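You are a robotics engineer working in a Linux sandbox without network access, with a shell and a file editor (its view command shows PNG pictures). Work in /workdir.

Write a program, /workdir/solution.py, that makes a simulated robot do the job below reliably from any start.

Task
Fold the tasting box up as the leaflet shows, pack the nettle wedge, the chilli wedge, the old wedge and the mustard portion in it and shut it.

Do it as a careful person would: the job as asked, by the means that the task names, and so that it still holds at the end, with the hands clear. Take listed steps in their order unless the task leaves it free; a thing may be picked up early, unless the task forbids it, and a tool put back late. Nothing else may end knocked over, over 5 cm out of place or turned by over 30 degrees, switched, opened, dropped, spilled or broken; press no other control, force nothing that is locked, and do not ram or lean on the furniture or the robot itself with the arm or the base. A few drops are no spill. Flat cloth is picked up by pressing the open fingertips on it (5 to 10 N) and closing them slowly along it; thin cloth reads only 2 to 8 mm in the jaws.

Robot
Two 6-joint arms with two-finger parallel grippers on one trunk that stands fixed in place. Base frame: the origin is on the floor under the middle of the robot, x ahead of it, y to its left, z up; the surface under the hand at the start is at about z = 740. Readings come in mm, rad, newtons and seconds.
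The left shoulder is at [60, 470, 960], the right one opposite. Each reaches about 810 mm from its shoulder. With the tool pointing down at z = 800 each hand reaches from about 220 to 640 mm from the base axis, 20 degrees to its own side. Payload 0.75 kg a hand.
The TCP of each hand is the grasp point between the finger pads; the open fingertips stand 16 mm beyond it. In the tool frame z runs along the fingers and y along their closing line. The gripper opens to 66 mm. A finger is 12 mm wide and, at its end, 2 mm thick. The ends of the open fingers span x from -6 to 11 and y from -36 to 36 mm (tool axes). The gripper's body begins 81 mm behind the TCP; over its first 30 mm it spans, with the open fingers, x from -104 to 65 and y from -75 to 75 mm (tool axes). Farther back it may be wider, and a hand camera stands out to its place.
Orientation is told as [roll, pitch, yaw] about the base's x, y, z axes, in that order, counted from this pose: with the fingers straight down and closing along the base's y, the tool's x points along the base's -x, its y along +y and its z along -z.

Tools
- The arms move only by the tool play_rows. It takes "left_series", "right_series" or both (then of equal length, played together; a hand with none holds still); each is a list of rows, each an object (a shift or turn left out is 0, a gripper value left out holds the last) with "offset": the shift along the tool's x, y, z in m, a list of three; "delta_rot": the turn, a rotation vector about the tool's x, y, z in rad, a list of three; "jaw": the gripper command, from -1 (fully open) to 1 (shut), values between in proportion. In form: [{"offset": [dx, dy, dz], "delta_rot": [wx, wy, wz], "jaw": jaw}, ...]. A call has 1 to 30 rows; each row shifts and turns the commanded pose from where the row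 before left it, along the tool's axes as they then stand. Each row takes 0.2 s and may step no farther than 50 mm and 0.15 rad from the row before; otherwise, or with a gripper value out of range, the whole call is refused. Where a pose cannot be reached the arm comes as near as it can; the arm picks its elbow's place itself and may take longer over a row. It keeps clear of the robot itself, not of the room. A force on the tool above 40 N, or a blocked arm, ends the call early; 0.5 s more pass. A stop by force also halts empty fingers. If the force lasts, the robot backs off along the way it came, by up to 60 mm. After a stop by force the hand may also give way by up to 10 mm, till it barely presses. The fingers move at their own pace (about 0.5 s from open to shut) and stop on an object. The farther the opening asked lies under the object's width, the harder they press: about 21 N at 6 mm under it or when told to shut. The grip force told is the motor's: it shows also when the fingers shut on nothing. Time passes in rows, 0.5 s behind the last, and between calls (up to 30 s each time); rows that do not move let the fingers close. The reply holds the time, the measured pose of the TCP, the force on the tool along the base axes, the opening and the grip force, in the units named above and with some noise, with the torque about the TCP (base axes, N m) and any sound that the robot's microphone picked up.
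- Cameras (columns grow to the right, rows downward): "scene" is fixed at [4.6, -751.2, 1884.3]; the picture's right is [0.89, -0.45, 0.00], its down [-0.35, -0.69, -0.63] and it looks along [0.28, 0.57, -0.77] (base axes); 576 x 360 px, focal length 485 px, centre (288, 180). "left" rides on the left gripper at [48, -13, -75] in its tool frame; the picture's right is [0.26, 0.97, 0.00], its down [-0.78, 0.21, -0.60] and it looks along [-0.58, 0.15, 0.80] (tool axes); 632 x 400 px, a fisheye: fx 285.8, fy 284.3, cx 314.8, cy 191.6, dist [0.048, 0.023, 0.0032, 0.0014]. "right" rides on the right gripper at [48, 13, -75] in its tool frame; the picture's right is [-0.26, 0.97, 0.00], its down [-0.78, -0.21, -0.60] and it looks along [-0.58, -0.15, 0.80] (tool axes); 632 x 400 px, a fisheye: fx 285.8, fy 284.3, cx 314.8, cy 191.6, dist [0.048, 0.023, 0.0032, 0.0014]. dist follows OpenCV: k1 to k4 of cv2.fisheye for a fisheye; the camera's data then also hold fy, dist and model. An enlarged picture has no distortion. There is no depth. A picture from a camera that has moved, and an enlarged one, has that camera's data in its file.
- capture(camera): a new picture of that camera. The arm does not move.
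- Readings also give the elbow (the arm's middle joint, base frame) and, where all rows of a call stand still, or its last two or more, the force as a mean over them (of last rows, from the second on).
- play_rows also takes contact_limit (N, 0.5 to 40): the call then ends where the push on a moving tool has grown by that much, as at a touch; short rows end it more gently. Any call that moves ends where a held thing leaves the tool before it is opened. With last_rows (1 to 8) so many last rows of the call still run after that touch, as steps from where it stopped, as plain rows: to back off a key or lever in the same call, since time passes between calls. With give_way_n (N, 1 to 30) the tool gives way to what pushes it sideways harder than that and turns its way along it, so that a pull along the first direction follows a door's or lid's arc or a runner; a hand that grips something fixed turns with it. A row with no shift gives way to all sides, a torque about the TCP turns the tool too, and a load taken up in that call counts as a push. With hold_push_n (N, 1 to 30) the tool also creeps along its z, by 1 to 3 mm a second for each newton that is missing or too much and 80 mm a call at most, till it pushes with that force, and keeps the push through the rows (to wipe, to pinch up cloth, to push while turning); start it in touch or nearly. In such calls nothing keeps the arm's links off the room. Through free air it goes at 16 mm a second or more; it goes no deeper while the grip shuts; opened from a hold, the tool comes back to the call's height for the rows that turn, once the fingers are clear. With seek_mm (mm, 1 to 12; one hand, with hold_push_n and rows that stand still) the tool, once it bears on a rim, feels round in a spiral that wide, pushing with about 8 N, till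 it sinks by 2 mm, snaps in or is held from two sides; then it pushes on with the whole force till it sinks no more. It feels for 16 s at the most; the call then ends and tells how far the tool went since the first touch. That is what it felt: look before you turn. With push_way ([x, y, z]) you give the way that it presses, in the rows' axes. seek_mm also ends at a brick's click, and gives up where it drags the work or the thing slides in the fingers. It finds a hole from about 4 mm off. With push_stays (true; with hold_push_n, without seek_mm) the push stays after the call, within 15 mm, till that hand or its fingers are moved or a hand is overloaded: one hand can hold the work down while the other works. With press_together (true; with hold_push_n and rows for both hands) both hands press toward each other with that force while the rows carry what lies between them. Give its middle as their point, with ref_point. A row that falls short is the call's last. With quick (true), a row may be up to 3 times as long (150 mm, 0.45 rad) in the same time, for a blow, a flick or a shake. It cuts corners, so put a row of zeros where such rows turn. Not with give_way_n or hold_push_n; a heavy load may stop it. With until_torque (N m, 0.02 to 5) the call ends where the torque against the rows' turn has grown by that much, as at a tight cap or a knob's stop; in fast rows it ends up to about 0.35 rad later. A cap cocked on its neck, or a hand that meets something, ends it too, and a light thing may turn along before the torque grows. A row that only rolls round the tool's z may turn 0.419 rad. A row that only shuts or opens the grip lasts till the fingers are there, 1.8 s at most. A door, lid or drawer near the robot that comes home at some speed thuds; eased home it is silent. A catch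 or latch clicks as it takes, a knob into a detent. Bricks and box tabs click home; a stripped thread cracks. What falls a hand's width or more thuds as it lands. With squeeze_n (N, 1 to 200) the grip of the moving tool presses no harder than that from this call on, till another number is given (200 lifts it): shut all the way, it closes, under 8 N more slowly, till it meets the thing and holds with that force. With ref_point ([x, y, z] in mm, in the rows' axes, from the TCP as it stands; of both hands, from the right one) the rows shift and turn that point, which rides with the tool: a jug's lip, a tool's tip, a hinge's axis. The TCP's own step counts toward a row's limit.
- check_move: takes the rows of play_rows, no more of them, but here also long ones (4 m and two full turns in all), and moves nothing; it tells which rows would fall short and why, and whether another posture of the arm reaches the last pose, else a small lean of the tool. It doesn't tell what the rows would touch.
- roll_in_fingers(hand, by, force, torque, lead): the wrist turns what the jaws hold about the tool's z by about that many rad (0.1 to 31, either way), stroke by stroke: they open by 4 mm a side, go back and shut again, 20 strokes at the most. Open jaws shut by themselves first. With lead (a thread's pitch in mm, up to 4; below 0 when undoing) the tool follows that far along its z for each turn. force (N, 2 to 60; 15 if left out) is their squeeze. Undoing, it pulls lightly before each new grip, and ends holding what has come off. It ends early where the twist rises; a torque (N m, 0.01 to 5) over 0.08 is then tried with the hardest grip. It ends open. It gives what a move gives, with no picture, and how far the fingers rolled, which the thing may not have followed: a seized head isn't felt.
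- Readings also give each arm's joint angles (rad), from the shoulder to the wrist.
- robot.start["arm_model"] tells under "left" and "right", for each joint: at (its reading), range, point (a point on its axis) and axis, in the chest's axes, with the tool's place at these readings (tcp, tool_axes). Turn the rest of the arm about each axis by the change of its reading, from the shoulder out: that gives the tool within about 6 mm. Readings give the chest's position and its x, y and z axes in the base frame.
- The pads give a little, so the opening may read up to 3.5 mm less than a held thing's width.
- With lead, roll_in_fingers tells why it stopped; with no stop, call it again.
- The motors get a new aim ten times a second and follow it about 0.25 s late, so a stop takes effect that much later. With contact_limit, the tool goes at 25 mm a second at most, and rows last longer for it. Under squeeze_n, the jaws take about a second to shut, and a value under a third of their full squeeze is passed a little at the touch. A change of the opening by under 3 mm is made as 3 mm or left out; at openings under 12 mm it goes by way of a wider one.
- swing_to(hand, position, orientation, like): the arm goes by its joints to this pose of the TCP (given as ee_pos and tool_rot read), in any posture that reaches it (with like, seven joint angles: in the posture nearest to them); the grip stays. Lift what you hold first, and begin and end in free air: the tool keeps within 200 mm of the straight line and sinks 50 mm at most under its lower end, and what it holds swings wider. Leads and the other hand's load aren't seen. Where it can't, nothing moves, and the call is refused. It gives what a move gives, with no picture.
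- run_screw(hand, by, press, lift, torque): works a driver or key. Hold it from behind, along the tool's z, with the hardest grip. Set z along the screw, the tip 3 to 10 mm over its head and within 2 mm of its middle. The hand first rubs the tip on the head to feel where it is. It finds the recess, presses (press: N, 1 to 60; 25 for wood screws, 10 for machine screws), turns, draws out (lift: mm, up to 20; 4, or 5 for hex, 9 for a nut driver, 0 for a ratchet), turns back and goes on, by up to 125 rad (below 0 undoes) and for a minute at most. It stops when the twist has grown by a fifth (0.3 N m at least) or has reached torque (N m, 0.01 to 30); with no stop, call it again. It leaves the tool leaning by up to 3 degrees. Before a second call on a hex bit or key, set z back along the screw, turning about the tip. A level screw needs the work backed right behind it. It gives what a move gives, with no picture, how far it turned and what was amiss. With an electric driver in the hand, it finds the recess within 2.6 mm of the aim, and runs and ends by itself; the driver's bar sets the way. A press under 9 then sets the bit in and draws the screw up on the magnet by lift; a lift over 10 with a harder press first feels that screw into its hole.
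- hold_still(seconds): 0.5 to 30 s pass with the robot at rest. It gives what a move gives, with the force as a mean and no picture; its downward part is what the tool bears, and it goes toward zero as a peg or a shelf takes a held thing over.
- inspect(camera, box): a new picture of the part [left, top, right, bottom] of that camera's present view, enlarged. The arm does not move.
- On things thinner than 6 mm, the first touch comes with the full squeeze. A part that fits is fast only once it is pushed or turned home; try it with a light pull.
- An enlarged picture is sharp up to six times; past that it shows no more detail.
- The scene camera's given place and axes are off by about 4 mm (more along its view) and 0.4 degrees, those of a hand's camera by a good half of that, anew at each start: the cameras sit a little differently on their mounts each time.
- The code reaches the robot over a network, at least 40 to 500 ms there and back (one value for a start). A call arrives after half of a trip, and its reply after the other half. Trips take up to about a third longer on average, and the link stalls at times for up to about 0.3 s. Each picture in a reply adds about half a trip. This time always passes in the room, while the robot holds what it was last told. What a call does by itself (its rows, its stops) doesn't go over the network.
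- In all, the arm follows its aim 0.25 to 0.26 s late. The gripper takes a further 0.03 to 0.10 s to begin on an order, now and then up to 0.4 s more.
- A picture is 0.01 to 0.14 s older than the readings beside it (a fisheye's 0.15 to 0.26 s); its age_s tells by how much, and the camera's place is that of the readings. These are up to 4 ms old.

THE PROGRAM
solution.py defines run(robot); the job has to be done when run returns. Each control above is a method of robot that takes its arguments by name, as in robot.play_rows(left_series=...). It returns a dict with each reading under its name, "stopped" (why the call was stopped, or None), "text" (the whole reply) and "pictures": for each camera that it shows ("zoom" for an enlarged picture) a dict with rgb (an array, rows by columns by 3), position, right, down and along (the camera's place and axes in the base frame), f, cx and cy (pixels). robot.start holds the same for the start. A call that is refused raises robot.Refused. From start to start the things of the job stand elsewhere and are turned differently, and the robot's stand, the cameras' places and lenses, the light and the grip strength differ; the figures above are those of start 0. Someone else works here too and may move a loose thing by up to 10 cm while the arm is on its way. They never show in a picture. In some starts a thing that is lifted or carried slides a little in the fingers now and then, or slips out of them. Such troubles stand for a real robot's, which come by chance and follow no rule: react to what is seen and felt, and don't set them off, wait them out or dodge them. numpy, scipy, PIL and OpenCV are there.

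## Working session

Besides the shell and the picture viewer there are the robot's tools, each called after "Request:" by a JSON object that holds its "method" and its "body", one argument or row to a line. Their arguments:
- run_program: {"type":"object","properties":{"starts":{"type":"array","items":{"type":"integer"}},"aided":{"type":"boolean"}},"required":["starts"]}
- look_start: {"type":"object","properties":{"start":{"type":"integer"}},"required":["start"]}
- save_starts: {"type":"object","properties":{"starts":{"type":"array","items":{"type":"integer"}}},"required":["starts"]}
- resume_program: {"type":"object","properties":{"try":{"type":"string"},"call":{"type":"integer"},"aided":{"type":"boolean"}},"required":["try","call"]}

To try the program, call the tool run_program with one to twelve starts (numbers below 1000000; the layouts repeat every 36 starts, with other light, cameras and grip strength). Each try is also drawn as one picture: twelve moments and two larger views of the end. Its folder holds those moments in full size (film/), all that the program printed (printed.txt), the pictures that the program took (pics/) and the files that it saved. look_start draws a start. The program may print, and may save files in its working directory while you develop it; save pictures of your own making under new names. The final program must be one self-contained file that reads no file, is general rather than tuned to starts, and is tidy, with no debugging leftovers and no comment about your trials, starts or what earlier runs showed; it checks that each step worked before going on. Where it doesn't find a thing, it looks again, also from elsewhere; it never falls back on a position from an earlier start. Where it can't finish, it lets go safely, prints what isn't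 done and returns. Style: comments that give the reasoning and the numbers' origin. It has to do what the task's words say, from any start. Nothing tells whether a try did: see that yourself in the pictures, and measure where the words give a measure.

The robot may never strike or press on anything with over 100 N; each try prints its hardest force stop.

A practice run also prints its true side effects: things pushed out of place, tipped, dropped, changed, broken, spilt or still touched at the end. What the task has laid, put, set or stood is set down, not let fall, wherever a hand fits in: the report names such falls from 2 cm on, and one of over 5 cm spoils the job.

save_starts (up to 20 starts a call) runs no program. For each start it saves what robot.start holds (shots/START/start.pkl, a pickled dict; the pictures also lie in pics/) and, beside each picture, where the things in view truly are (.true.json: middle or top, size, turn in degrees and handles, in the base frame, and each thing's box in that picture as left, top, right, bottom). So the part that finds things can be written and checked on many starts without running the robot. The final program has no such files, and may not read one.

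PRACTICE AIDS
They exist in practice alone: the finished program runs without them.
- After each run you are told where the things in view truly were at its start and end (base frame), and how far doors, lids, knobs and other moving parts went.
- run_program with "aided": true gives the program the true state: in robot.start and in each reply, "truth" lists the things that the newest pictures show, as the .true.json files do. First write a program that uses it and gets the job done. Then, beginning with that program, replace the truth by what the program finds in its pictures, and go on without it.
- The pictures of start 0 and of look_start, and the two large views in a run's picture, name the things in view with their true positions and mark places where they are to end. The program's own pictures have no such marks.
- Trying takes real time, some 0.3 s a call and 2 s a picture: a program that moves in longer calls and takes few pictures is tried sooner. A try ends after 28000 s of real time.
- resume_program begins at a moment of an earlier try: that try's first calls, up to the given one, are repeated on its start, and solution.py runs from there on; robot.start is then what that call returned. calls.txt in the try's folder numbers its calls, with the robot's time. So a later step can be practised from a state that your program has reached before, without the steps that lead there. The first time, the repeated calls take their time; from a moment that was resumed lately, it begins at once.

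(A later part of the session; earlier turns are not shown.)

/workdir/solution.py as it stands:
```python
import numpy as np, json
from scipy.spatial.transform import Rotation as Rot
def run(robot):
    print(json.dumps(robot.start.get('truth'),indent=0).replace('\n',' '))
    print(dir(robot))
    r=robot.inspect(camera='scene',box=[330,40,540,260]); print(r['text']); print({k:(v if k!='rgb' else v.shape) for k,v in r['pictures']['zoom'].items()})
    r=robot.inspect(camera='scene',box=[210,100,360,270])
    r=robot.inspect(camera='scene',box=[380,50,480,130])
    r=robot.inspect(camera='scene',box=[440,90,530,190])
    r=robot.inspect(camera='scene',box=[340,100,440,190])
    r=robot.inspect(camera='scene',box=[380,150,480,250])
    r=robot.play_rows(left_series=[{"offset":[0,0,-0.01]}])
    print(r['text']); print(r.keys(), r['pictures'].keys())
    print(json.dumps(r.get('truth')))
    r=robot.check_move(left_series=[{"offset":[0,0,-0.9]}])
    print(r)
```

Request:
{"method": "run_program", "body": {
  "starts": [7],
  "aided": true
}}

```text
start 7: the program ran to its end; ended at 3 s after 8 calls; force stops 0; side effects: none; picture: runs/003_start7/film.png
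truly, at the start (base frame, mm): tasting box middle [471.0, 109.0, 741.0], turned 171.0 degrees; nettle wedge middle [667.0, 384.0, 752.0], turned -165.0 degrees; tasting box inside top [470.0, 108.0, 743.0], turned 171.0 degrees; chilli wedge middle [451.0, 410.0, 752.0], turned -143.0 degrees; old wedge middle [529.0, -438.0, 752.0], turned 9.0 degrees; mustard portion middle [418.0, -361.0, 752.0], turned 89.0 degrees; tasting box right front ear middle [372.0, 248.0, 741.0], turned to -0.0 degrees (shut 90.0, open 0.0); tasting box wall top middle [494.0, 261.0, 741.0], turned to -0.0 degrees (shut 90.0, open 0.0); tasting box front wall middle [489.0, 231.0, 741.0], turned to -0.0 degrees (shut 90.0, open 0.0); tasting box inner wall middle [498.0, 290.0, 741.0], turned to -0.0 degrees (shut 90.0, open 0.0); tasting box right side middle [354.0, 127.0, 741.0], turned to 0.0 degrees (shut 90.0, open 0.0); tasting box right lid wing middle [327.0, -117.0, 741.0], turned to 0.0 degrees (shut 90.0, open 0.0); tasting box left front ear middle [606.0, 213.0, 741.0], turned to -0.0 degrees (shut 90.0, open 0.0); tasting box right back ear middle [336.0, 6.0, 741.0], turned to 0.0 degrees (shut 90.0, open 0.0); tasting box left side middle [588.0, 92.0, 741.0], turned to 0.0 degrees (shut 90.0, open 0.0); tasting box lid middle [435.0, -129.0, 741.0], turned to 0.0 degrees (shut 90.0, open 0.0)
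truly, at the end (base frame, mm): tasting box middle [471.0, 109.0, 741.0], turned 171.0 degrees; nettle wedge middle [667.0, 384.0, 752.0], turned -165.0 degrees; tasting box inside top [470.0, 108.0, 743.0], turned 171.0 degrees; chilli wedge middle [451.0, 410.0, 752.0], turned -143.0 degrees; old wedge middle [529.0, -438.0, 752.0], turned 9.0 degrees; mustard portion middle [418.0, -361.0, 752.0], turned 89.0 degrees; tasting box right front ear middle [372.0, 248.0, 741.0], turned to -0.0 degrees (shut 90.0, open 0.0); tasting box wall top middle [494.0, 261.0, 741.0], turned to -0.0 degrees (shut 90.0, open 0.0); tasting box front wall middle [489.0, 231.0, 741.0], turned to -0.0 degrees (shut 90.0, open 0.0); tasting box inner wall middle [498.0, 290.0, 741.0], turned to -0.0 degrees (shut 90.0, open 0.0); tasting box right side middle [354.0, 127.0, 741.0], turned to 0.0 degrees (shut 90.0, open 0.0); tasting box right lid wing middle [327.0, -117.0, 741.0], turned to 0.0 degrees (shut 90.0, open 0.0); tasting box right back ear middle [336.0, 6.0, 741.0], turned to 0.0 degrees (shut 90.0, open 0.0); tasting box left front ear middle [606.0, 213.0, 741.0], turned to -0.0 degrees (shut 90.0, open 0.0); tasting box lid middle [435.0, -129.0, 741.0], turned to 0.0 degrees (shut 90.0, open 0.0); tasting box left side middle [588.0, 92.0, 741.0], turned to 0.0 degrees (shut 90.0, open 0.0)
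truly, parts that move: tasting box right front ear turns from 90 (shut) to 0 (open) degrees: -0 at the start, -0 to -0 on the way, -0 at the end; tasting box wall top turns from 90 (shut) to 0 (open) degrees: -0 at the start, -0 to -0 on the way, -0 at the end; tasting box front wall turns from 90 (shut) to 0 (open) degrees: -0 at the start, -0 to -0 on the way, -0 at the end; tasting box inner wall turns from 90 (shut) to 0 (open) degrees: -0 at the start, -0 to -0 on the way, -0 at the end; tasting box right side turns from 90 (shut) to 0 (open) degrees: 0 at the start, 0 to 0 on the way, 0 at the end; tasting box right lid wing turns from 90 (shut) to 0 (open) degrees: 0 at the start, 0 to 0 on the way, 0 at the end; tasting box left front ear turns from 90 (shut) to 0 (open) degrees: -0 at the start, -0 to -0 on the way, -0 at the end; tasting box right back ear turns from 90 (shut) to 0 (open) degrees: 0 at the start, 0 to 0 on the way, 0 at the end
, 'yaw': 171.0}, {'name': 'chilli wedge', 'centre': [451.0, 410.0, 752.0], 'size': [83.0, 53.0, 24.0], 'yaw': -143.0, 'tilt': 0, 'foot_top_z': [740.0, 764.0]}, {'name': 'old wedge', 'centre': [529.0, -438.0, 752.0], 'size': [83.0, 53.0, 24.0], 'yaw': 9.0, 'tilt': 0, 'foot_top_z': [740.0, 764.0]}, {'name': 'mustard portion', 'centre': [418.0, -361.0, 752.0], 'size': [53.0, 53.0, 24.0], 'yaw': 89.0, 'tilt': 0, 'foot_top_z': [740.0, 763.0]}, {'name': 'tasting box right front ear', 'centre': [372.0, 248.0, 741.0], 'handles': [[380.0, 270.0, 741.0]], 'moves': 'turns', 'axis': [0.99, -0.15, 0.0], 'pivot': [367.0, 219.0, 741.0], 'now': -0.0, 'shut_open': [90.0, 0.0]}, {'name': 'tasting box wall top', 'centre': [494.0, 261.0, 741.0], 'moves': 'turns', 'axis': [0.99, -0.15, 0.0], 'pivot': [493.0, 257.0, 741.0], 'now': -0.0, 'shut_open':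 [90.0, 0.0]}, {'name': 'tasting box front wall', 'centre': [489.0, 231.0, 741.0], 'moves': 'turns', 'axis': [0.99, -0.15, 0.0], 'pivot': [485.0, 205.0, 741.0], 'now': -0.0, 'shut_open': [90.0, 0.0]}, {'name': 'tasting box inner wall', 'centre': [498.0, 290.0, 741.0], 'handles': [[501.0, 308.0, 741.0]], 'moves': 'turns', 'axis': [0.99, -0.15, 0.0], 'pivot': [494.0, 264.0, 741.0], 'now': -0.0, 'shut_open': [90.0, 0.0]}, {'name': 'tasting box right side', 'centre': [354.0, 127.0, 741.0], 'moves': 'turns', 'axis': [0.15, 0.99, 0.0], 'pivot': [380.0, 123.0, 741.0], 'now': 0.0, 'shut_open': [90.0, 0.0]}, {'name': 'tasting box right lid wing', 'centre': [327.0, -117.0, 741.0], 'handles': [[310.0, -126.0, 741.0]], 'moves': 'turns', 'axis': [0.15, 0.99, 0.0], 'pivot': [349.0, -116.0, 741.0], 'now': 0.0, 'shut_open': [90.0, 0.0]}, {'name': 'tasting box right back ear', 'centre': [336.0, 6.0, 741.0], 'handles': [[337.0, -17.0, 741.0]], 'moves': 'turns', 'axis': [-0.99, 0.15, 0.0], 'pivot': [339.0, 35.0, 741.0], 'now': 0.0, 'shut_open': [90.0, 0.0]}, {'name': 'tasting box left front ear', 'centre': [606.0, 213.0, 741.0], 'handles': [[599.0, 237.0, 741.0]], 'moves': 'turns', 'axis': [0.99, -0.15, 0.0], 'pivot': [602.0, 184.0, 741.0], 'now': -0.0, 'shut_open': [90.0, 0.0]}, {'name': 'tasting box lid', 'centre': [435.0, -129.0, 741.0], 'moves': 'turns', 'axis': [-0.99, 0.15, 0.0], 'pivot': [448.0, -39.0, 741.0], 'now': 0.0, 'shut_open': [90.0, 0.0]}, {'name': 'tasting box left side', 'centre': [588.0, 92.0, 741.0], 'moves': 'turns', 'axis': [-0.15, -0.99, 0.0], 'pivot': [561.0, 96.0, 741.0], 'now': 0.0, 'shut_open': [90.0, 0.0]}], 'pictures': {}}
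```

```bash
cd /workdir; ls -R runs; cut -c1-1500 runs/003_start7/printed.txt; cat runs/003_start7/calls.txt; python3 -c "
import cv2,glob
for f in sorted(glob.glob('runs/003_start7/pics/*.png')+glob.glob('runs/003_start7/film/*')): 
    im=cv2.imread(f); print(f, None if im is None else im.shape)"
```

```text
runs:
003_start7

runs/003_start7:
calls.txt
film
film.png
pics
printed.txt
solution.py

runs/003_start7/film:
00_0s.png
01_0s.png
02_0s.png
03_0s.png
04_0s.png
05_0s.png
06_3s.png
07_3s.png
08_3s.png
09_3s.png
10_3s.png
11_3s.png

runs/003_start7/pics:
000_left.json
000_left.png
000_right.json
000_right.png
000_scene.json
000_scene.png
001_zoom.json
001_zoom.png
002_zoom.json
002_zoom.png
003_zoom.json
003_zoom.png
004_zoom.json
004_zoom.png
005_zoom.json
005_zoom.png
006_zoom.json
006_zoom.png
[ { "name": "tasting box", "centre": [ 471.0, 109.0, 741.0 ], "size": [ 183.0, 193.0, 3.0 ], "yaw": 171.0, "tilt": 0, "foot_top_z": [ 740.0, 743.0 ] }, { "name": "nettle wedge", "centre": [ 667.0, 384.0, 752.0 ], "size": [ 83.0, 53.0, 24.0 ], "yaw": -165.0, "tilt": 0, "foot_top_z": [ 740.0, 764.0 ] }, { "name": "tasting box inside", "top": [ 470.0, 108.0, 743.0 ], "size": [ 156.0, 156.0 ], "yaw": 171.0 }, { "name": "chilli wedge", "centre": [ 451.0, 410.0, 752.0 ], "size": [ 83.0, 53.0, 24.0 ], "yaw": -143.0, "tilt": 0, "foot_top_z": [ 740.0, 764.0 ] }, { "name": "old wedge", "centre": [ 529.0, -438.0, 752.0 ], "size": [ 83.0, 53.0, 24.0 ], "yaw": 9.0, "tilt": 0, "foot_top_z": [ 740.0, 764.0 ] }, { "name": "mustard portion", "centre": [ 418.0, -361.0, 752.0 ], "size": [ 53.0, 53.0, 24.0 ], "yaw": 89.0, "tilt": 0, "foot_top_z": [ 740.0, 763.0 ] }, { "name": "tasting box right front ear", "centre": [ 372.0, 248.0, 741.0 ], "handles": [ [ 380.0, 270.0, 741.0 ] ], "moves": "turns",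 "axis": [ 0.99, -0.15, 0.0 ], "pivot": [ 367.0, 219.0, 741.0 ], "now": -0.0, "shut_open": [ 90.0, 0.0 ] }, { "name": "tasting box wall top", "centre": [ 494.0, 261.0, 741.0 ], "moves": "turns", "axis": [ 0.99, -0.15, 0.0 ], "pivot": [ 493.0, 257.0, 741.0 ], "now": -0.0, "shut_open": [ 90.0, 0.0 ] }, { "name": "tasting box front wall", "centre": [ 489.0, 231.0, 741.0 ], "moves": "turns", "axis": [ 0.99, -0.15, 0.0 ], "pivot": [ 485.0, 205.0, 741.0 ], "now": -0.0, "shut_open": [ 90.0, 0.0 ] }, { "name": 
['Refused', '__class__', '__delattr__', '__dict__', '__dir__', '__doc__', '__eq__', '__firstlineno__', '__format__', '__ge__', '__getattr__', '__getattribute__', '__getstate__', '__gt__', '__hash__', '__init__', '__init_subclass__', '__le__', '__lt__', '__module__', '__ne__', '__new__', '__reduce__', '__reduce_ex__', '__repr__', '__setattr__', '__sizeof__', '__static_attributes__', '__str__', '__subclasshook__', '__weakref__', '_answer', '_n', 'start']
1.64 times; it has an f, cx and cy of its own
{'position': array([ 271.7, -783.7, 1445.1]), 'right': array([ 0.9682, -0.2501,  0.    ]), 'down': array([-0.1646, -0.6372, -0.7529]), 'along': array([ 0.1883,  0.729 , -0.6581]), 'f': 648.7, 'cx': 104.7, 'cy': 229.1, 'age_s': 0.091, 'rgb': (360, 576, 3)}
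time_s: 2.3
left_ee_pos: [416.2, 262.6, 1026.1]
left_tool_rot: [0.012, 0.023, -0.004]
left_wrist_force: [-2.3, 0.4, -2.9]
left_moment: [0.0, -0.05, 0.0]
left_gripper_width: 66.0
left_grasp_force: 0.2
left_joint angles: [0.527, 0.199, 0.0, 1.426, 0.002, 1.541, 0.522]
left_elbow: [162.1, 411.0, 1242.0]
right_ee_pos: [277.0, -81.8, 1065.0]
right_tool_rot: [-0.014, 0.009, 0.004]
right_wrist_force: [2.0, 3.9, 2.2]
right_moment: [-0.06, 0.05, 0.02]
right_gripper_width: 66.0
right_grasp_force: 0.1
right_joint angles: [1.061, 0.319, 0.0, 1.122, 0.002, 1.717, 1.056]
right_elbow: [133.9, -338.1, 1225.9]
left joints allow a turn about the tool's z of: [3.491, -2.443]
chest position: [-0.0, 0.0, 960.0]
chest axes: [[1.0, 0.0, 0.0], [0.0, 1.0, 0.0], [0.0, 0.0, 1.0]]
dict_keys(['stopped', 'text', 'time_s', 'left_ee_pos', 'left_tool_rot', 'left_wrist_force', 'left_moment', 'left_gripper_width', 'left_grasp_force', 'left_joint angles', 'left_elbow', 'right_ee_pos', 'right_tool_rot', 'right_wrist_force', 'right_moment', 'right_gripper_width', 'right_grasp_force', 'right_joint angles', 'right_elbow', "left joints allow a turn about the tool's z of", 'chest position', 'chest axes', 'truth', 'pictures']) dict_keys([])
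[{"name": "tasting box", "centre": [471.0, 109.0, 741.0], "size": [183.0, 193.0, 3.0], "yaw": 171.0, "tilt": 0, "foot_top_z": [740.0, 743.0]}, {"name": "nettle wedge", "centre": [667.0, 384.0, 752.0], "size": [83.0, 53.0, 24.0], "yaw": -165.0, "tilt": 0, "foot_top_z": [740.0, 764.0]}, {"name": "tasting box inside", "top": [470.0, 108.0, 743.0], "size": [156.0, 156.0], "yaw": 171.0}, {"name": "chilli wedge", "centre": [451.0, 410.0, 752.0], "size": [83.0, 53.0, 24.0], "yaw": -143.0, "tilt": 0, "foot_top_z": [740.0, 764.0]}, {"name": "old wedge", "centre": [529.0, -438.0, 752.0], "size": [83.0, 53.0, 24.0], "yaw": 9.0, "tilt": 0, "foot_top_z": [740.0, 764.0]}, {"name": "mustard portion", "centre": [418.0, -361.0, 752.0], "size": [53.0, 53.0, 24.0], "yaw": 89.0, "tilt": 0, "foot_top_z": [740.0, 763.0]}, {"name": "tasting box right front ear", "centre": [372.0, 248.0, 741.0], "handles": [[380.0, 270.0, 741.0]], "moves": "turns", "axis": [0.99, -0.15, 0.0], "pivot": [367.0, 219.0, 741.0], "now": -0.0, "shut_open": [90.0, 0.0]}, {"name": "tasting box wall top", "centre": [494.0, 261.0, 741.0], "moves": "turns", "axis": [0.99, -0.15, 0.0], "pivot": [493.0, 257.0, 741.0], "now": -0.0, "shut_open": [90.0, 0.0]}, {"name": "tasting box front wall", "centre": [489.0, 231.0, 741.0], "moves": "turns", "axis": [0.99, -0.15, 0.0], "pivot": [485.0, 205.0, 741.0], "now": -0.0, "shut_open": [90.0, 0.0]}, {"name": "tasting box inner wall", "centre": [498.0, 290.0, 741.0], "handles": [[501.0, 308
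{'stopped': None, 'text': 'left hand would fall short: row 1 (row 1: joint 5 at its end (1 is at the shoulder); short by 747.0 mm and 0.0 rad; no clear posture reaches the last pose from here)', 'left hand would fall short': 'row 1 (row 1: joint 5 at its end (1 is at the shoulder); short by 747.0 mm and 0.0 rad; no clear posture reaches the last pose from here)', 'truth': [{'name': 'tasting box', 'centre': [471.0, 109.0, 741.0], 'size': [183.0, 193.0, 3.0], 'yaw': 171.0, 'tilt': 0, 'foot_top_z': [740.0, 743.0]}, {'name': 'nettle wedge', 'centre': [667.0, 384.0, 752.0], 'size': [83.0, 53.0, 24.0], 'yaw': -165.0, 'tilt': 0, 'foot_top_z': [740.0, 764.0]}, {'name': 'tasting box inside', 'top': [470.0, 108.0, 743.0], 'size': [156.0, 156.0], 'yaw': 171.0}, {'name': 'chilli wedge', 'centre': [451.0, 410.0, 752.0], 'size': [83.0, 53.0, 24.0], 'yaw': -143.0, 'tilt': 0, 'foot_top_z': [740.0, 764.0]}, {'name': 'old wedge', 'centre': [529.0, -438.0, 752.0], 'size': [83.0, 53.0, 24.0], 'yaw': 9.0, 'tilt': 0, 'foot_top_z': [740.0, 764.0]}, {'name': 'mustard portion', 'centre': [418.0, -361.0, 752.0], 'size': [53.0, 53.0, 24.0], 'yaw': 89.0, 'tilt': 0, 'foot_top_z': [740.0, 763.0]}, {'name': 'tasting box right front ear', 'centre': [372.0, 248.0, 741.0], 'handles': [[380.0, 270.0, 741.0]], 'moves': 'turns', 'axis': [0.99, -0.15, 0.0], 'pivot': [367.0, 219.0, 741.0], 'now': -0.0, 'shut_open': [90.0, 0.0]}, {'name': 'tasting box wall top', 'centre': [494.0, 261.0, 741.0], 'moves': 'turns', 'a
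1 0.1 s inspect
2 0.4 s inspect
3 0.7 s inspect
4 0.9 s inspect
5 1.1 s inspect
6 1.4 s inspect
7 2.3 s play_rows
8 2.5 s check_move
runs/003_start7/film/00_0s.png (400, 640, 3)
runs/003_start7/film/01_0s.png (400, 640, 3)
runs/003_start7/film/02_0s.png (400, 640, 3)
runs/003_start7/film/03_0s.png (400, 640, 3)
runs/003_start7/film/04_0s.png (400, 640, 3)
runs/003_start7/film/05_0s.png (400, 640, 3)
runs/003_start7/film/06_3s.png (400, 640, 3)
runs/003_start7/film/07_3s.png (400, 640, 3)
runs/003_start7/film/08_3s.png (400, 640, 3)
runs/003_start7/film/09_3s.png (400, 640, 3)
runs/003_start7/film/10_3s.png (400, 640, 3)
runs/003_start7/film/11_3s.png (400, 640, 3)
runs/003_start7/pics/000_left.png (400, 632, 3)
runs/003_start7/pics/000_right.png (400, 632, 3)
runs/003_start7/pics/000_scene.png (360, 576, 3)
runs/003_start7/pics/001_zoom.png (360, 576, 3)
runs/003_start7/pics/002_zoom.png (360, 576, 3)
runs/003_start7/pics/003_zoom.png (360, 576, 3)
runs/003_start7/pics/004_zoom.png (360, 576, 3)
runs/003_start7/pics/005_zoom.png (360, 576, 3)
runs/003_start7/pics/006_zoom.png (360, 576, 3)
```

```bash
cd /workdir; python3 -c "
import cv2,numpy as np
ims=[cv2.imread(f'runs/003_start7/pics/00{s}_zoom.png') for s in range(1,7)]
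ims=[cv2.resize(i,None,fx=1.5,fy=1.5,interpolation=cv2.INTER_CUBIC) for i in ims]
cv2.imwrite(f'dev/v.png',np.vstack([np.hstack(ims[i*2:i*2+2]) for i in range(3)]))
"
```

```text
(no output)
```

View /workdir/dev/v.png

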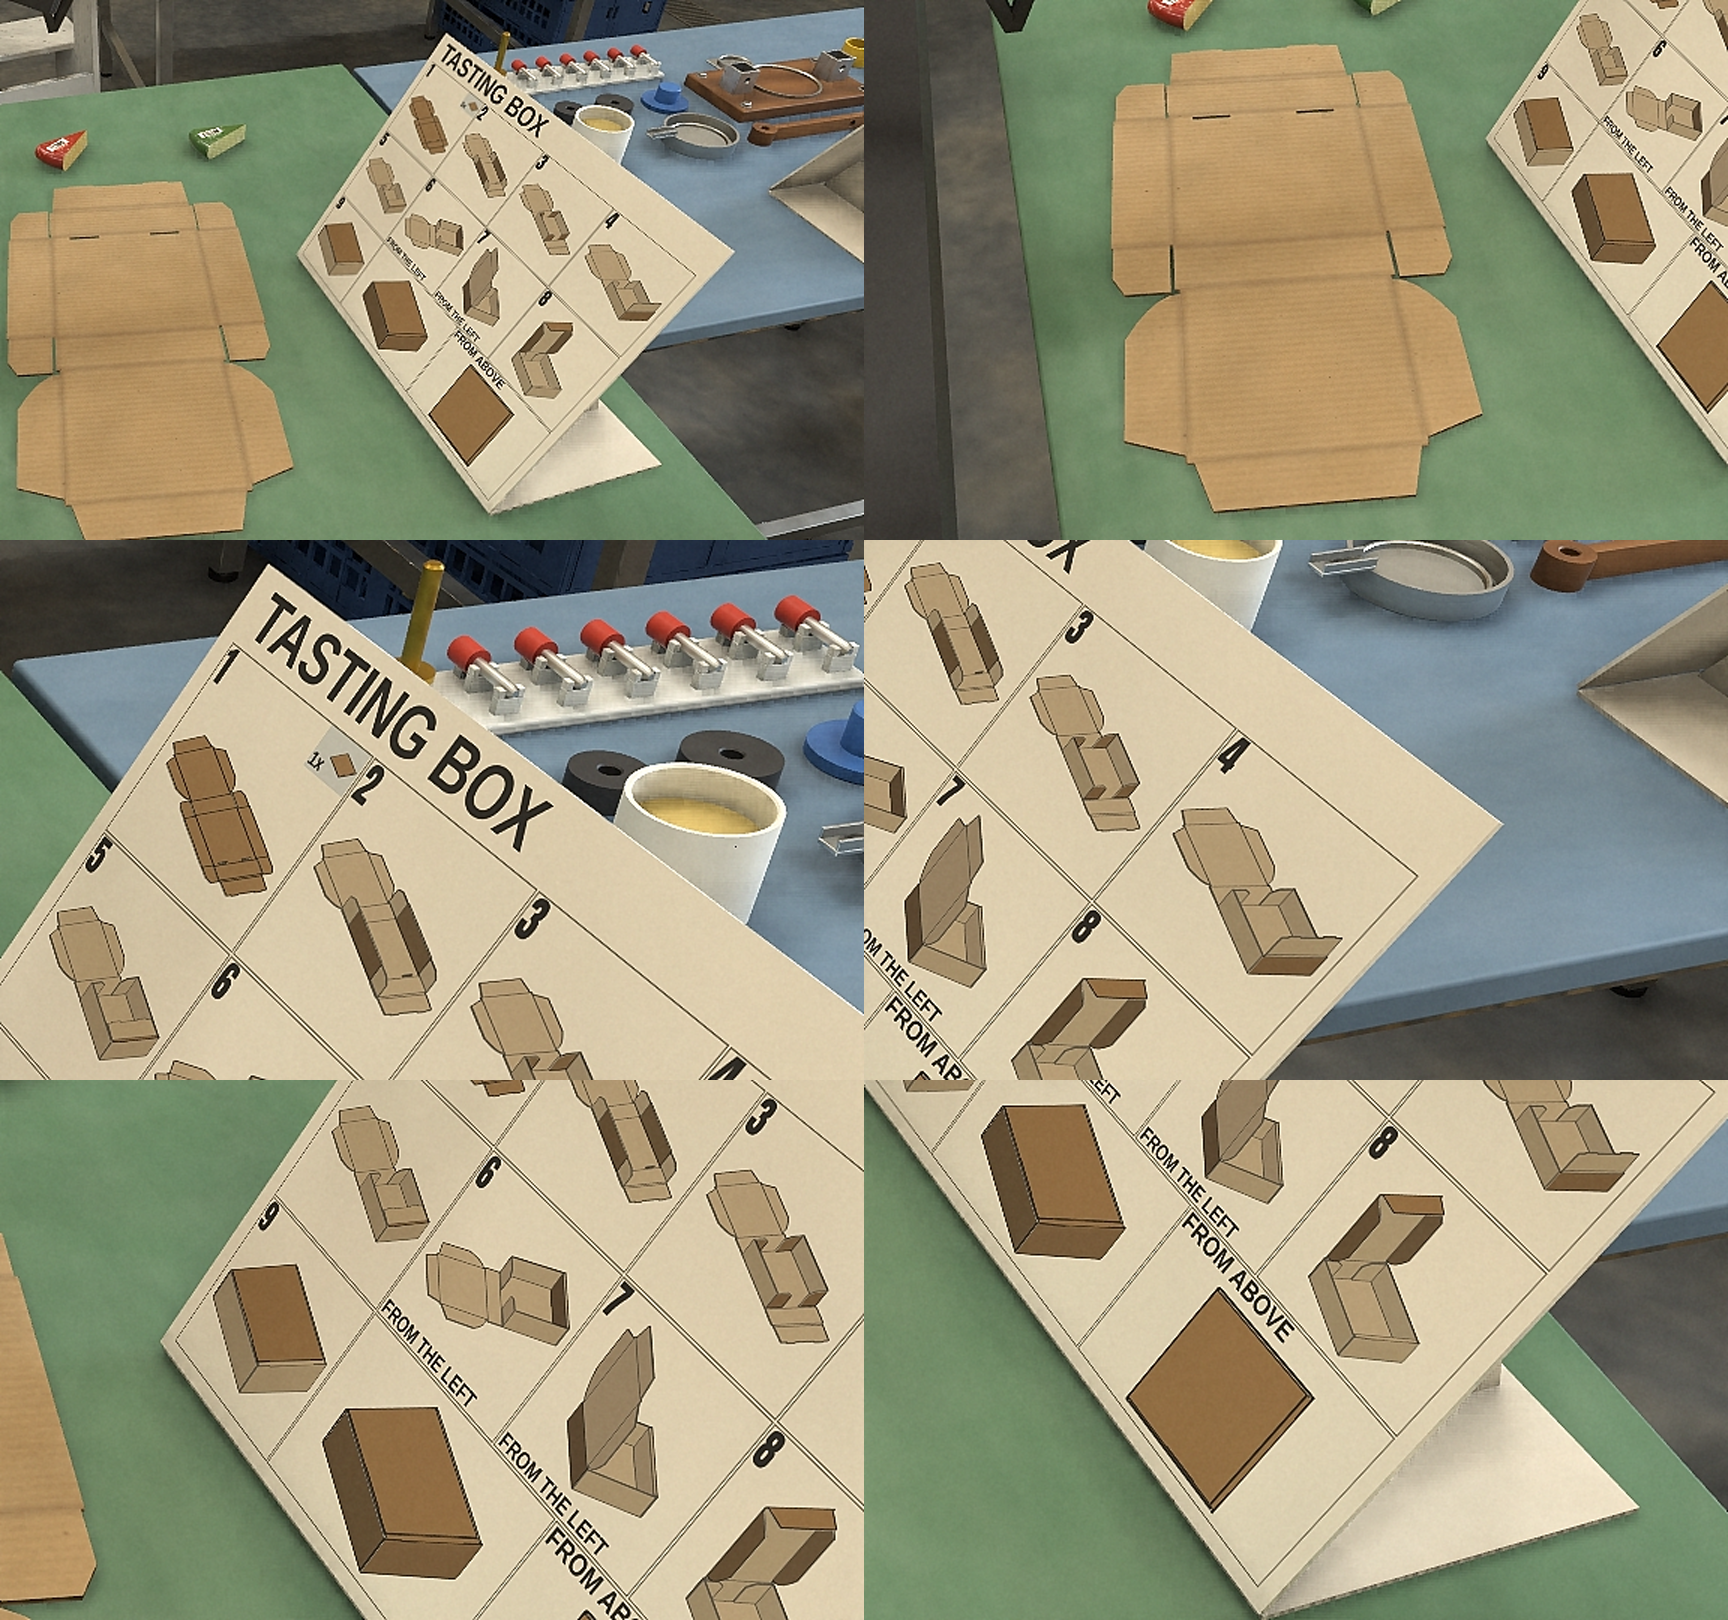

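View /workdir/runs/003_start7/film.png

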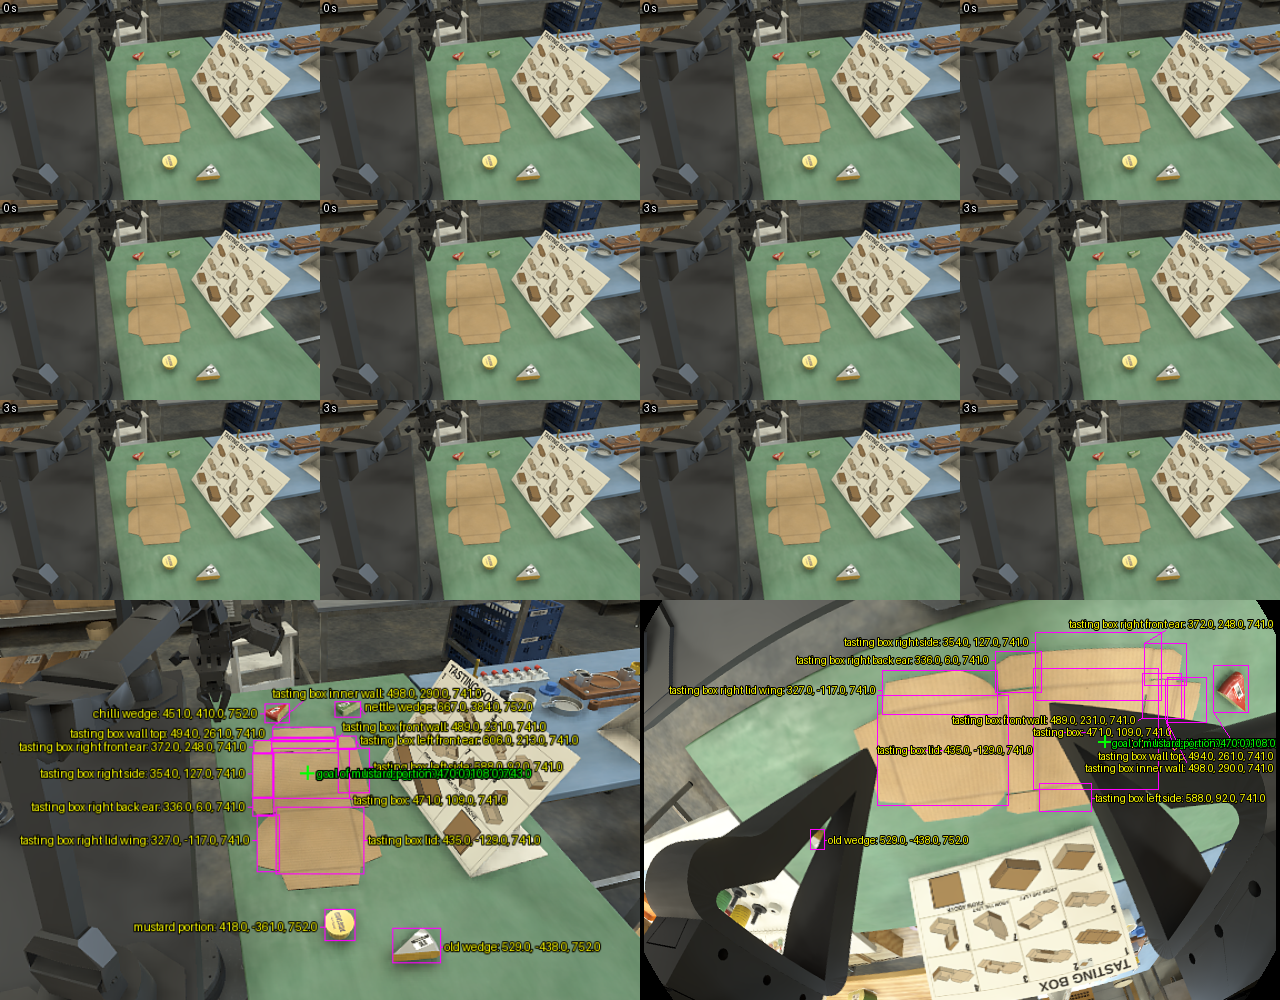

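```bash
cd /workdir; cat > dev/geom.py <<'E'
import json,pickle,numpy as np,collections,cv2
acc=collections.defaultdict(lambda:collections.defaultdict(list))
for s in range(36):
    T={}
    for c in ['scene','left','right']:
        for t in json.load(open(f'shots/{s}/pics/000_{c}.true.json'))['things']:
            T.setdefault(t['name'],t)
    b=T['tasting box']; a=np.radians(b['yaw']-180)
    # refine yaw from on-axis parts
    ds=[]
    for n,sg in [('tasting box lid flap',-1),('tasting box lid',-1),('tasting box inner wall',1)]:
        if n in T: ds.append(sg*(np.array(T[n]['centre'][:2])-b['centre'][:2]))
    if ds: d=np.sum(ds,0); a=np.arctan2(d[1],d[0])-np.pi/2
    R=np.array([[np.cos(a),-np.sin(a),0],[np.sin(a),np.cos(a),0],[0,0,1]])
    for n,t in T.items():
        if 'tasting box ' in n:
            for k in ['centre','pivot','top']:
                if k in t: acc[n][k].append(R.T@(np.array(t[k])-b['centre']))
            if 'handles' in t: acc[n]['h'].append(R.T@(np.array(t['handles'][0])-b['centre']))
            if 'axis' in t: acc[n]['ax'].append(R.T@np.array(t['axis'])); acc[n]['now'].append([t['now']])
for n in sorted(acc):
    print(n[12:].ljust(16),len(next(iter(acc[n].values()))),{k:np.round(np.mean(v,0),1).tolist() for k,v in acc[n].items()})
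E
python3 dev/geom.py
cat > dev/rect0.py <<'E'
import json,numpy as np,cv2
im=cv2.imread('runs/003_start7/pics/002_zoom.png'); c=json.load(open('runs/003_start7/pics/002_zoom.json'))
a=np.radians(-8.6); s=2.4
U,V=np.meshgrid(np.arange(-180,180,1/s),np.arange(240,-420,-1/s))
P=np.stack([471+U*np.cos(a)-V*np.sin(a),109+U*np.sin(a)+V*np.cos(a),743+0*U],-1)-c['position']
z=P@c['along']; x=P@c['right']/z*c['f']+c['cx']; y=P@c['down']/z*c['f']+c['cy']
cv2.imwrite('dev/v.png',cv2.remap(im,x.astype('f4'),y.astype('f4'),cv2.INTER_CUBIC))
E
python3 dev/rect0.py
```

```text
back wall        35 {'centre': [-0.1, -123.2, 0.0], 'pivot': [0.0, -96.7, 0.0], 'ax': [-1.0, -0.0, 0.0], 'now': [0.0]}
front wall       35 {'centre': [-0.1, 123.4, 0.0], 'pivot': [-0.1, 96.5, 0.0], 'ax': [1.0, 0.0, 0.0], 'now': [0.0]}
inner wall       30 {'centre': [-0.1, 182.6, 0.0], 'pivot': [-0.1, 156.4, 0.0], 'h': [-0.1, 200.6, 0.0], 'ax': [1.0, 0.0, 0.0], 'now': [0.0]}
inside           36 {'top': [-0.0, -1.7, 2.0]}
left back ear    5 {'centre': [118.0, -122.5, 0.0], 'pivot': [118.6, -93.2, 0.0], 'h': [107.3, -145.2, 0.0], 'ax': [-1.0, 0.0, 0.0], 'now': [0.0]}
left front ear   21 {'centre': [117.9, 122.6, 0.0], 'pivot': [118.6, 93.2, 0.0], 'h': [107.2, 145.2, 0.0], 'ax': [1.0, 0.0, 0.0], 'now': [0.0]}
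left lid wing    11 {'centre': [107.9, -244.7, 0.0], 'pivot': [87.0, -241.1, 0.0], 'h': [124.1, -256.9, 0.0], 'ax': [-0.0, -1.0, 0.0], 'now': [0.0]}
left side        13 {'centre': [118.3, 0.2, 0.0], 'pivot': [91.5, 0.2, 0.0], 'ax': [0.0, -1.0, 0.0], 'now': [0.0]}
lid              32 {'centre': [-0.0, -241.2, 0.0], 'pivot': [-0.0, -149.5, 0.0], 'ax': [-1.0, 0.0, 0.0], 'now': [0.0]}
lid flap         13 {'centre': [-0.1, -354.6, 0.0], 'pivot': [0.1, -332.7, 0.0], 'h': [0.0, -369.5, 0.0], 'ax': [-1.0, -0.0, 0.0], 'now': [0.0]}
right back ear   34 {'centre': [-118.0, -122.5, 0.0], 'pivot': [-118.8, -93.1, 0.0], 'h': [-113.7, -145.2, 0.0], 'ax': [-1.0, -0.0, 0.0], 'now': [0.0]}
right front ear  33 {'centre': [-118.1, 122.6, 0.0], 'pivot': [-118.9, 93.2, 0.0], 'h': [-113.8, 145.1, 0.0], 'ax': [1.0, 0.0, 0.0], 'now': [0.0]}
right lid wing   34 {'centre': [-107.9, -244.9, 0.0], 'pivot': [-87.1, -241.3, 0.0], 'h': [-124.1, -257.2, 0.0], 'ax': [-0.0, 1.0, 0.0], 'now': [0.0]}
right side       30 {'centre': [-118.3, 0.0, 0.0], 'pivot': [-91.5, 0.0, 0.0], 'ax': [-0.0, 1.0, 0.0], 'now': [0.0]}
wall top         34 {'centre': [-0.1, 153.2, 0.0], 'pivot': [-0.1, 149.6, 0.0], 'ax': [1.0, 0.0, 0.0], 'now': [0.0]}
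```

View /workdir/dev/v.png

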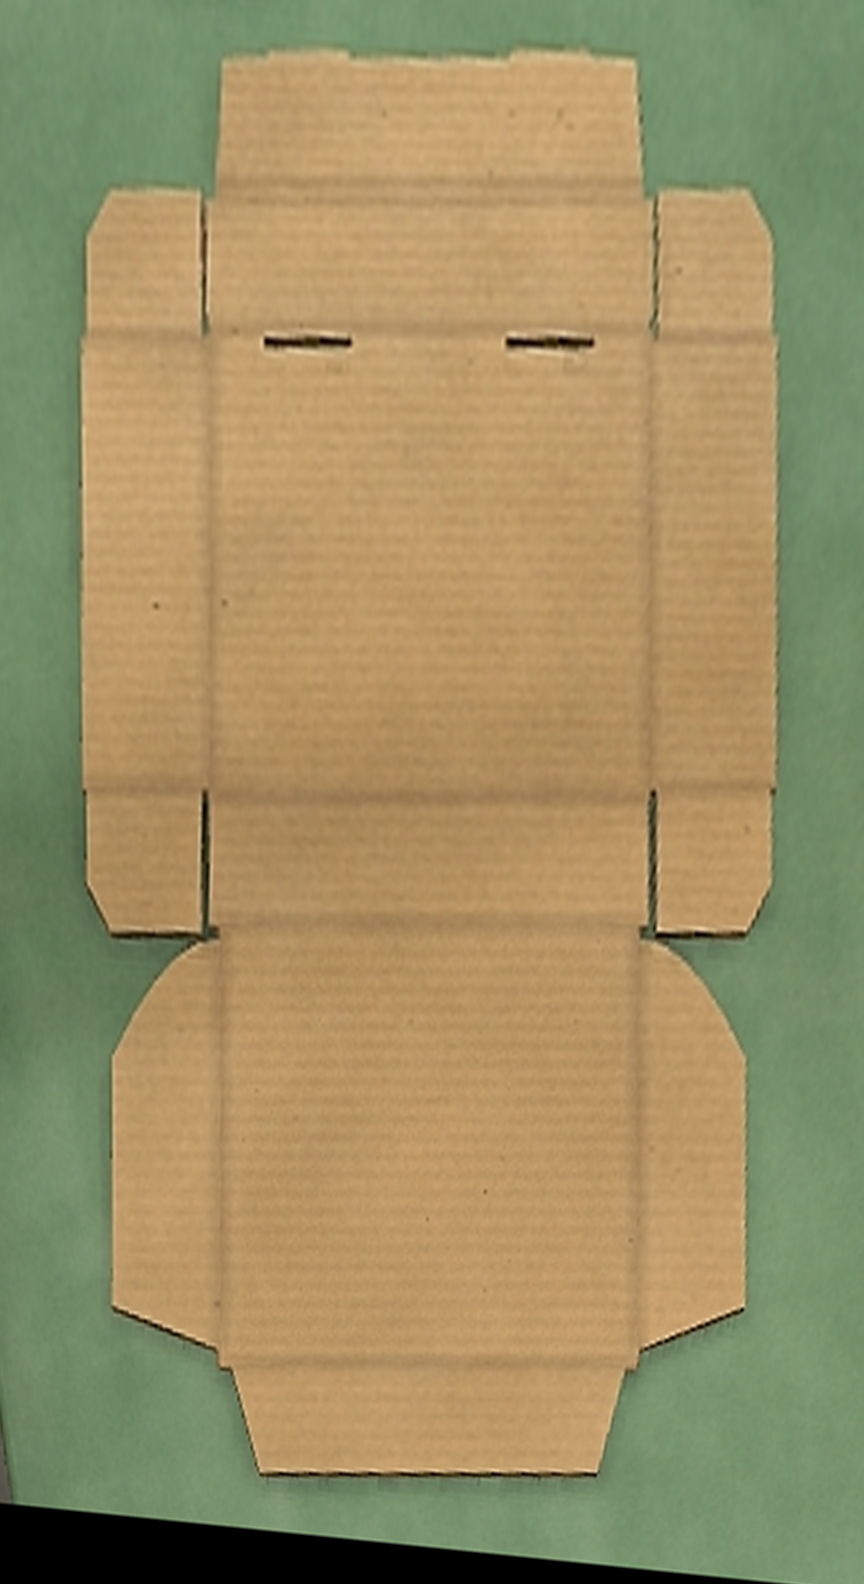

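```bash
cd /workdir
cat > dev/lib0.py <<'E'
import numpy as np, pickle, json, time, cv2
from scipy.spatial.transform import Rotation as Rot
R0=np.diag([-1.,1,-1])
def rv(v): return Rot.from_rotvec(np.asarray(v,float)).as_matrix()
def logR(R): return Rot.from_matrix(R).as_rotvec()
def Rz(a): return rv([0,0,a])
def pose_of(r,h):
    return np.array(r[h+'_ee_pos'],float), Rot.from_euler('xyz',r[h+'_tool_rot']).as_matrix()@R0
def frame(z,y):
    z=np.array(z,float); z/=np.linalg.norm(z); y=np.array(y,float); y=y-z*(y@z); y/=np.linalg.norm(y)
    return np.stack([np.cross(y,z),y,z],1)
def rows_to(p0,R0_,p1,R1,step=40,rstep=0.13,n=None):
    w=logR(R0_.T@R1)
    n=n or max(1,int(np.ceil(max(np.linalg.norm(p1-p0)/step,np.linalg.norm(w)/rstep))))
    return [dict(offset=((R0_@rv(w*i/n)).T@(p1-p0)/n/1000).tolist(),delta_rot=(w/n).tolist()) for i in range(n)]
E
cat dev/lib0.py > solution.py; cat >> solution.py <<'E'
def run(robot):
    np.set_printoptions(precision=1,suppress=True,linewidth=200)
    r=robot.start; h='left'
    p,R=pose_of(r,h)
    def show(tag,r):
        pm,Rm=pose_of(r,h)
        print(tag,r['time_s'],'cmd',p,'err',pm-p,'rot',np.degrees(logR(Rm@R.T)),'F',r[h+'_wrist_force'],r['stopped'])
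    for d in [[0,0,-10]]*5+[[0,0,0]]*2+[[0,0,10]]*5+[[10,0,0]]*4+[[-10,0,0]]*4+[[0,10,0]]*4+[[0,-10,0]]*4+[[0,0,-2]]*8+[[0,0,2]]*8:
        p1=p+d
        r=robot.play_rows(left_series=rows_to(p,R,p1,R)); p=p1; show(str(d),r)
    for d in [[0,0,-150],[0,0,0],[100,0,0],[0,0,0],[-200,0,0],[0,0,0],[0,-150,0],[0,0,0]]:
        p1=p+d
        r=robot.play_rows(left_series=rows_to(p,R,p1,R)); p=p1; show(str(d),r)
    r=robot.hold_still(seconds=3); show('still',r)
    print(r['text'])
E
```

```text
(no output)
```

Request:
{"method": "run_program", "body": {
  "starts": [7]
}}

```text
start 7: the program ran to its end; ended at 52 s after 53 calls; force stops 0; side effects: none; picture: runs/004_start7/film.png
truly, at the start (base frame, mm): tasting box middle [471.0, 109.0, 741.0], turned 171.0 degrees; nettle wedge middle [667.0, 384.0, 752.0], turned -165.0 degrees; tasting box inside top [470.0, 108.0, 743.0], turned 171.0 degrees; chilli wedge middle [451.0, 410.0, 752.0], turned -143.0 degrees; old wedge middle [529.0, -438.0, 752.0], turned 9.0 degrees; mustard portion middle [418.0, -361.0, 752.0], turned 89.0 degrees; tasting box right front ear middle [372.0, 248.0, 741.0], turned to -0.0 degrees (shut 90.0, open 0.0); tasting box wall top middle [494.0, 261.0, 741.0], turned to -0.0 degrees (shut 90.0, open 0.0); tasting box front wall middle [489.0, 231.0, 741.0], turned to -0.0 degrees (shut 90.0, open 0.0); tasting box inner wall middle [498.0, 290.0, 741.0], turned to -0.0 degrees (shut 90.0, open 0.0); tasting box right side middle [354.0, 127.0, 741.0], turned to 0.0 degrees (shut 90.0, open 0.0); tasting box right lid wing middle [327.0, -117.0, 741.0], turned to 0.0 degrees (shut 90.0, open 0.0); tasting box left front ear middle [606.0, 213.0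, 741.0], turned to -0.0 degrees (shut 90.0, open 0.0); tasting box right back ear middle [336.0, 6.0, 741.0], turned to 0.0 degrees (shut 90.0, open 0.0); tasting box left side middle [588.0, 92.0, 741.0], turned to 0.0 degrees (shut 90.0, open 0.0); tasting box lid middle [435.0, -129.0, 741.0], turned to 0.0 degrees (shut 90.0, open 0.0)
truly, at the end (base frame, mm): tasting box middle [471.0, 109.0, 741.0], turned 171.0 degrees; nettle wedge middle [667.0, 384.0, 752.0], turned -165.0 degrees; tasting box inside top [470.0, 108.0, 743.0], turned 171.0 degrees; chilli wedge middle [451.0, 410.0, 752.0], turned -143.0 degrees; old wedge middle [529.0, -438.0, 752.0], turned 9.0 degrees; mustard portion middle [418.0, -361.0, 752.0], turned 89.0 degrees; tasting box right side middle [354.0, 127.0, 741.0], turned to 0.0 degrees (shut 90.0, open 0.0); tasting box right back ear middle [336.0, 6.0, 741.0], turned to 0.0 degrees (shut 90.0, open 0.0); tasting box right front ear middle [372.0, 248.0, 741.0], turned to -0.0 degrees (shut 90.0, open 0.0); tasting box back wall middle [452.0, -13.0, 741.0], turned to -0.0 degrees (shut 90.0, open 0.0); tasting box front wall middle [489.0, 231.0, 741.0], turned to -0.0 degrees (shut 90.0, open 0.0); tasting box wall top middle [494.0, 261.0, 741.0], turned to -0.0 degrees (shut 90.0, open 0.0); tasting box right lid wing middle [327.0, -117.0, 741.0], turned to 0.0 degrees (shut 90.0, open 0.0); tasting box inner wall middle [498.0, 290.0, 741.0], turned to -0.0 degrees (shut 90.0, open 0.0); tasting box left side middle [588.0, 92.0, 741.0], turned to 0.0 degrees (shut 90.0, open 0.0); tasting box lid middle [435.0, -129.0, 741.0], turned to 0.0 degrees (shut 90.0, open 0.0)
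truly, parts that move: tasting box right front ear turns from 90 (shut) to 0 (open) degrees: -0 at the start, -0 to -0 on the way, -0 at the end; tasting box wall top turns from 90 (shut) to 0 (open) degrees: -0 at the start, -0 to -0 on the way, -0 at the end; tasting box front wall turns from 90 (shut) to 0 (open) degrees: -0 at the start, -0 to -0 on the way, -0 at the end; tasting box inner wall turns from 90 (shut) to 0 (open) degrees: -0 at the start, -0 to -0 on the way, -0 at the end; tasting box right side turns from 90 (shut) to 0 (open) degrees: 0 at the start, 0 to 0 on the way, 0 at the end; tasting box right lid wing turns from 90 (shut) to 0 (open) degrees: 0 at the start, 0 to 0 on the way, 0 at the end; tasting box left front ear turns from 90 (shut) to 0 (open) degrees: -0 at the start, -0 to -0 on the way, -0 at the end; tasting box right back ear turns from 90 (shut) to 0 (open) degrees: 0 at the start, 0 to 0 on the way, 0 at the end
0.2] None
[0, 0, 2] 33.8 cmd [ 416.9  262.1 1008. ] err [-0.8  1.2  0.9] rot [-0.1 -0.1 -0.2] F [-3.6, 2.8, -1.9] None
[0, 0, 2] 34.7 cmd [ 416.9  262.1 1010. ] err [-2.   2.  -1.1] rot [ 0.2  0.2 -0.2] F [-3.7, 2.9, -2.6] None
[0, 0, 2] 35.6 cmd [ 416.9  262.1 1012. ] err [-1.2  1.5 -0.2] rot [ 0.1  0.1 -0.2] F [-4.7, 2.9, -1.6] None
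[0, 0, 2] 36.5 cmd [ 416.9  262.1 1014. ] err [-1.6  1.7 -1.4] rot [ 0.2  0.2 -0.2] F [-3.3, 3.0, -1.9] None
[0, 0, 2] 37.4 cmd [ 416.9  262.1 1016. ] err [-1.3  1.5 -1.5] rot [ 0.2  0.2 -0.2] F [-3.9, 2.0, -2.3] None
[0, 0, 2] 38.2 cmd [ 416.9  262.1 1018. ] err [-1.1  1.3 -1. ] rot [ 0.2  0.2 -0.2] F [-4.8, 3.5, -2.4] None
[0, 0, 2] 39.1 cmd [ 416.9  262.1 1020. ] err [-1.3  1.4 -1. ] rot [ 0.2  0.2 -0.2] F [-3.9, 3.0, -3.9] None
[0, 0, -150] 40.6 cmd [416.9 262.1 870. ] err [ 2.5 -0.7  4.8] rot [-0.2 -0.5 -0.2] F [1.4, -0.3, 1.0] None
[0, 0, 0] 41.5 cmd [416.9 262.1 870. ] err [ 2.2 -0.6  3.9] rot [-0.2 -0.5 -0.2] F [0.7, -0.7, 1.1] None
[100, 0, 0] 42.8 cmd [516.9 262.1 870. ] err [-2.9 -0.8  0.2] rot [-0.1  0.2  0.2] F [-6.5, 2.9, 0.5] None
[0, 0, 0] 43.7 cmd [516.9 262.1 870. ] err [-2.  -1.1  0.2] rot [-0.1  0.2  0.1] F [-8.1, 2.7, -0.1] None
[-200, 0, 0] 45.4 cmd [316.9 262.1 870. ] err [ 2.2  0.6 -1.2] rot [ 0.4  0.1 -0.4] F [5.4, -3.2, -0.9] None
[0, 0, 0] 46.2 cmd [316.9 262.1 870. ] err [ 1.4  1.1 -1.1] rot [ 0.4  0.1 -0.1] F [4.7, -2.3, -2.1] None
[0, -150, 0] 47.7 cmd [316.9 112.1 870. ] err [-0.2  4.3  0. ] rot [ 0.5 -0.3 -0.4] F [-2.8, 4.7, -0.7] None
[0, 0, 0] 48.7 cmd [316.9 112.1 870. ] err [0.  3.8 0.3] rot [ 0.5 -0.3 -0.4] F [-3.3, 4.8, 0.9] None
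still 52.4 cmd [316.9 112.1 870. ] err [0.2 3.3 0.5] rot [ 0.5 -0.3 -0.4] F [-2.4, 3.8, -0.1] None
time_s: 52.4
left_ee_pos: [317.1, 115.4, 870.5]
left_tool_rot: [0.018, 0.011, -0.009]
left_wrist_force: [-2.4, 3.8, -0.1]
left_mean force: [-2.8, 4.6, 0.03]
left_moment: [-0.08, -0.06, -0.07]
left_gripper_width: 66.0
left_grasp_force: 0.1
left_joint angles: [0.944, 0.421, 0.0, 1.635, -0.002, 1.108, 0.935]
left_elbow: [163.9, 327.0, 1210.1]
right_ee_pos: [276.6, -81.8, 1065.1]
right_tool_rot: [-0.016, 0.009, 0.005]
right_wrist_force: [-0.8, -0.2, -0.6]
right_mean force: [0.21, 0.08, 0.05]
right_moment: [0.02, 0.02, 0.0]
right_gripper_width: 66.0
right_grasp_force: 0.1
right_joint angles: [1.061, 0.318, 0.0, 1.124, 0.0, 1.717, 1.056]
right_elbow: [132.9, -338.9, 1226.2]
chest position: [-0.0, 0.0, 960.0]
chest axes: [[1.0, 0.0, 0.0], [0.0, 1.0, 0.0], [0.0, 0.0, 1.0]]
```

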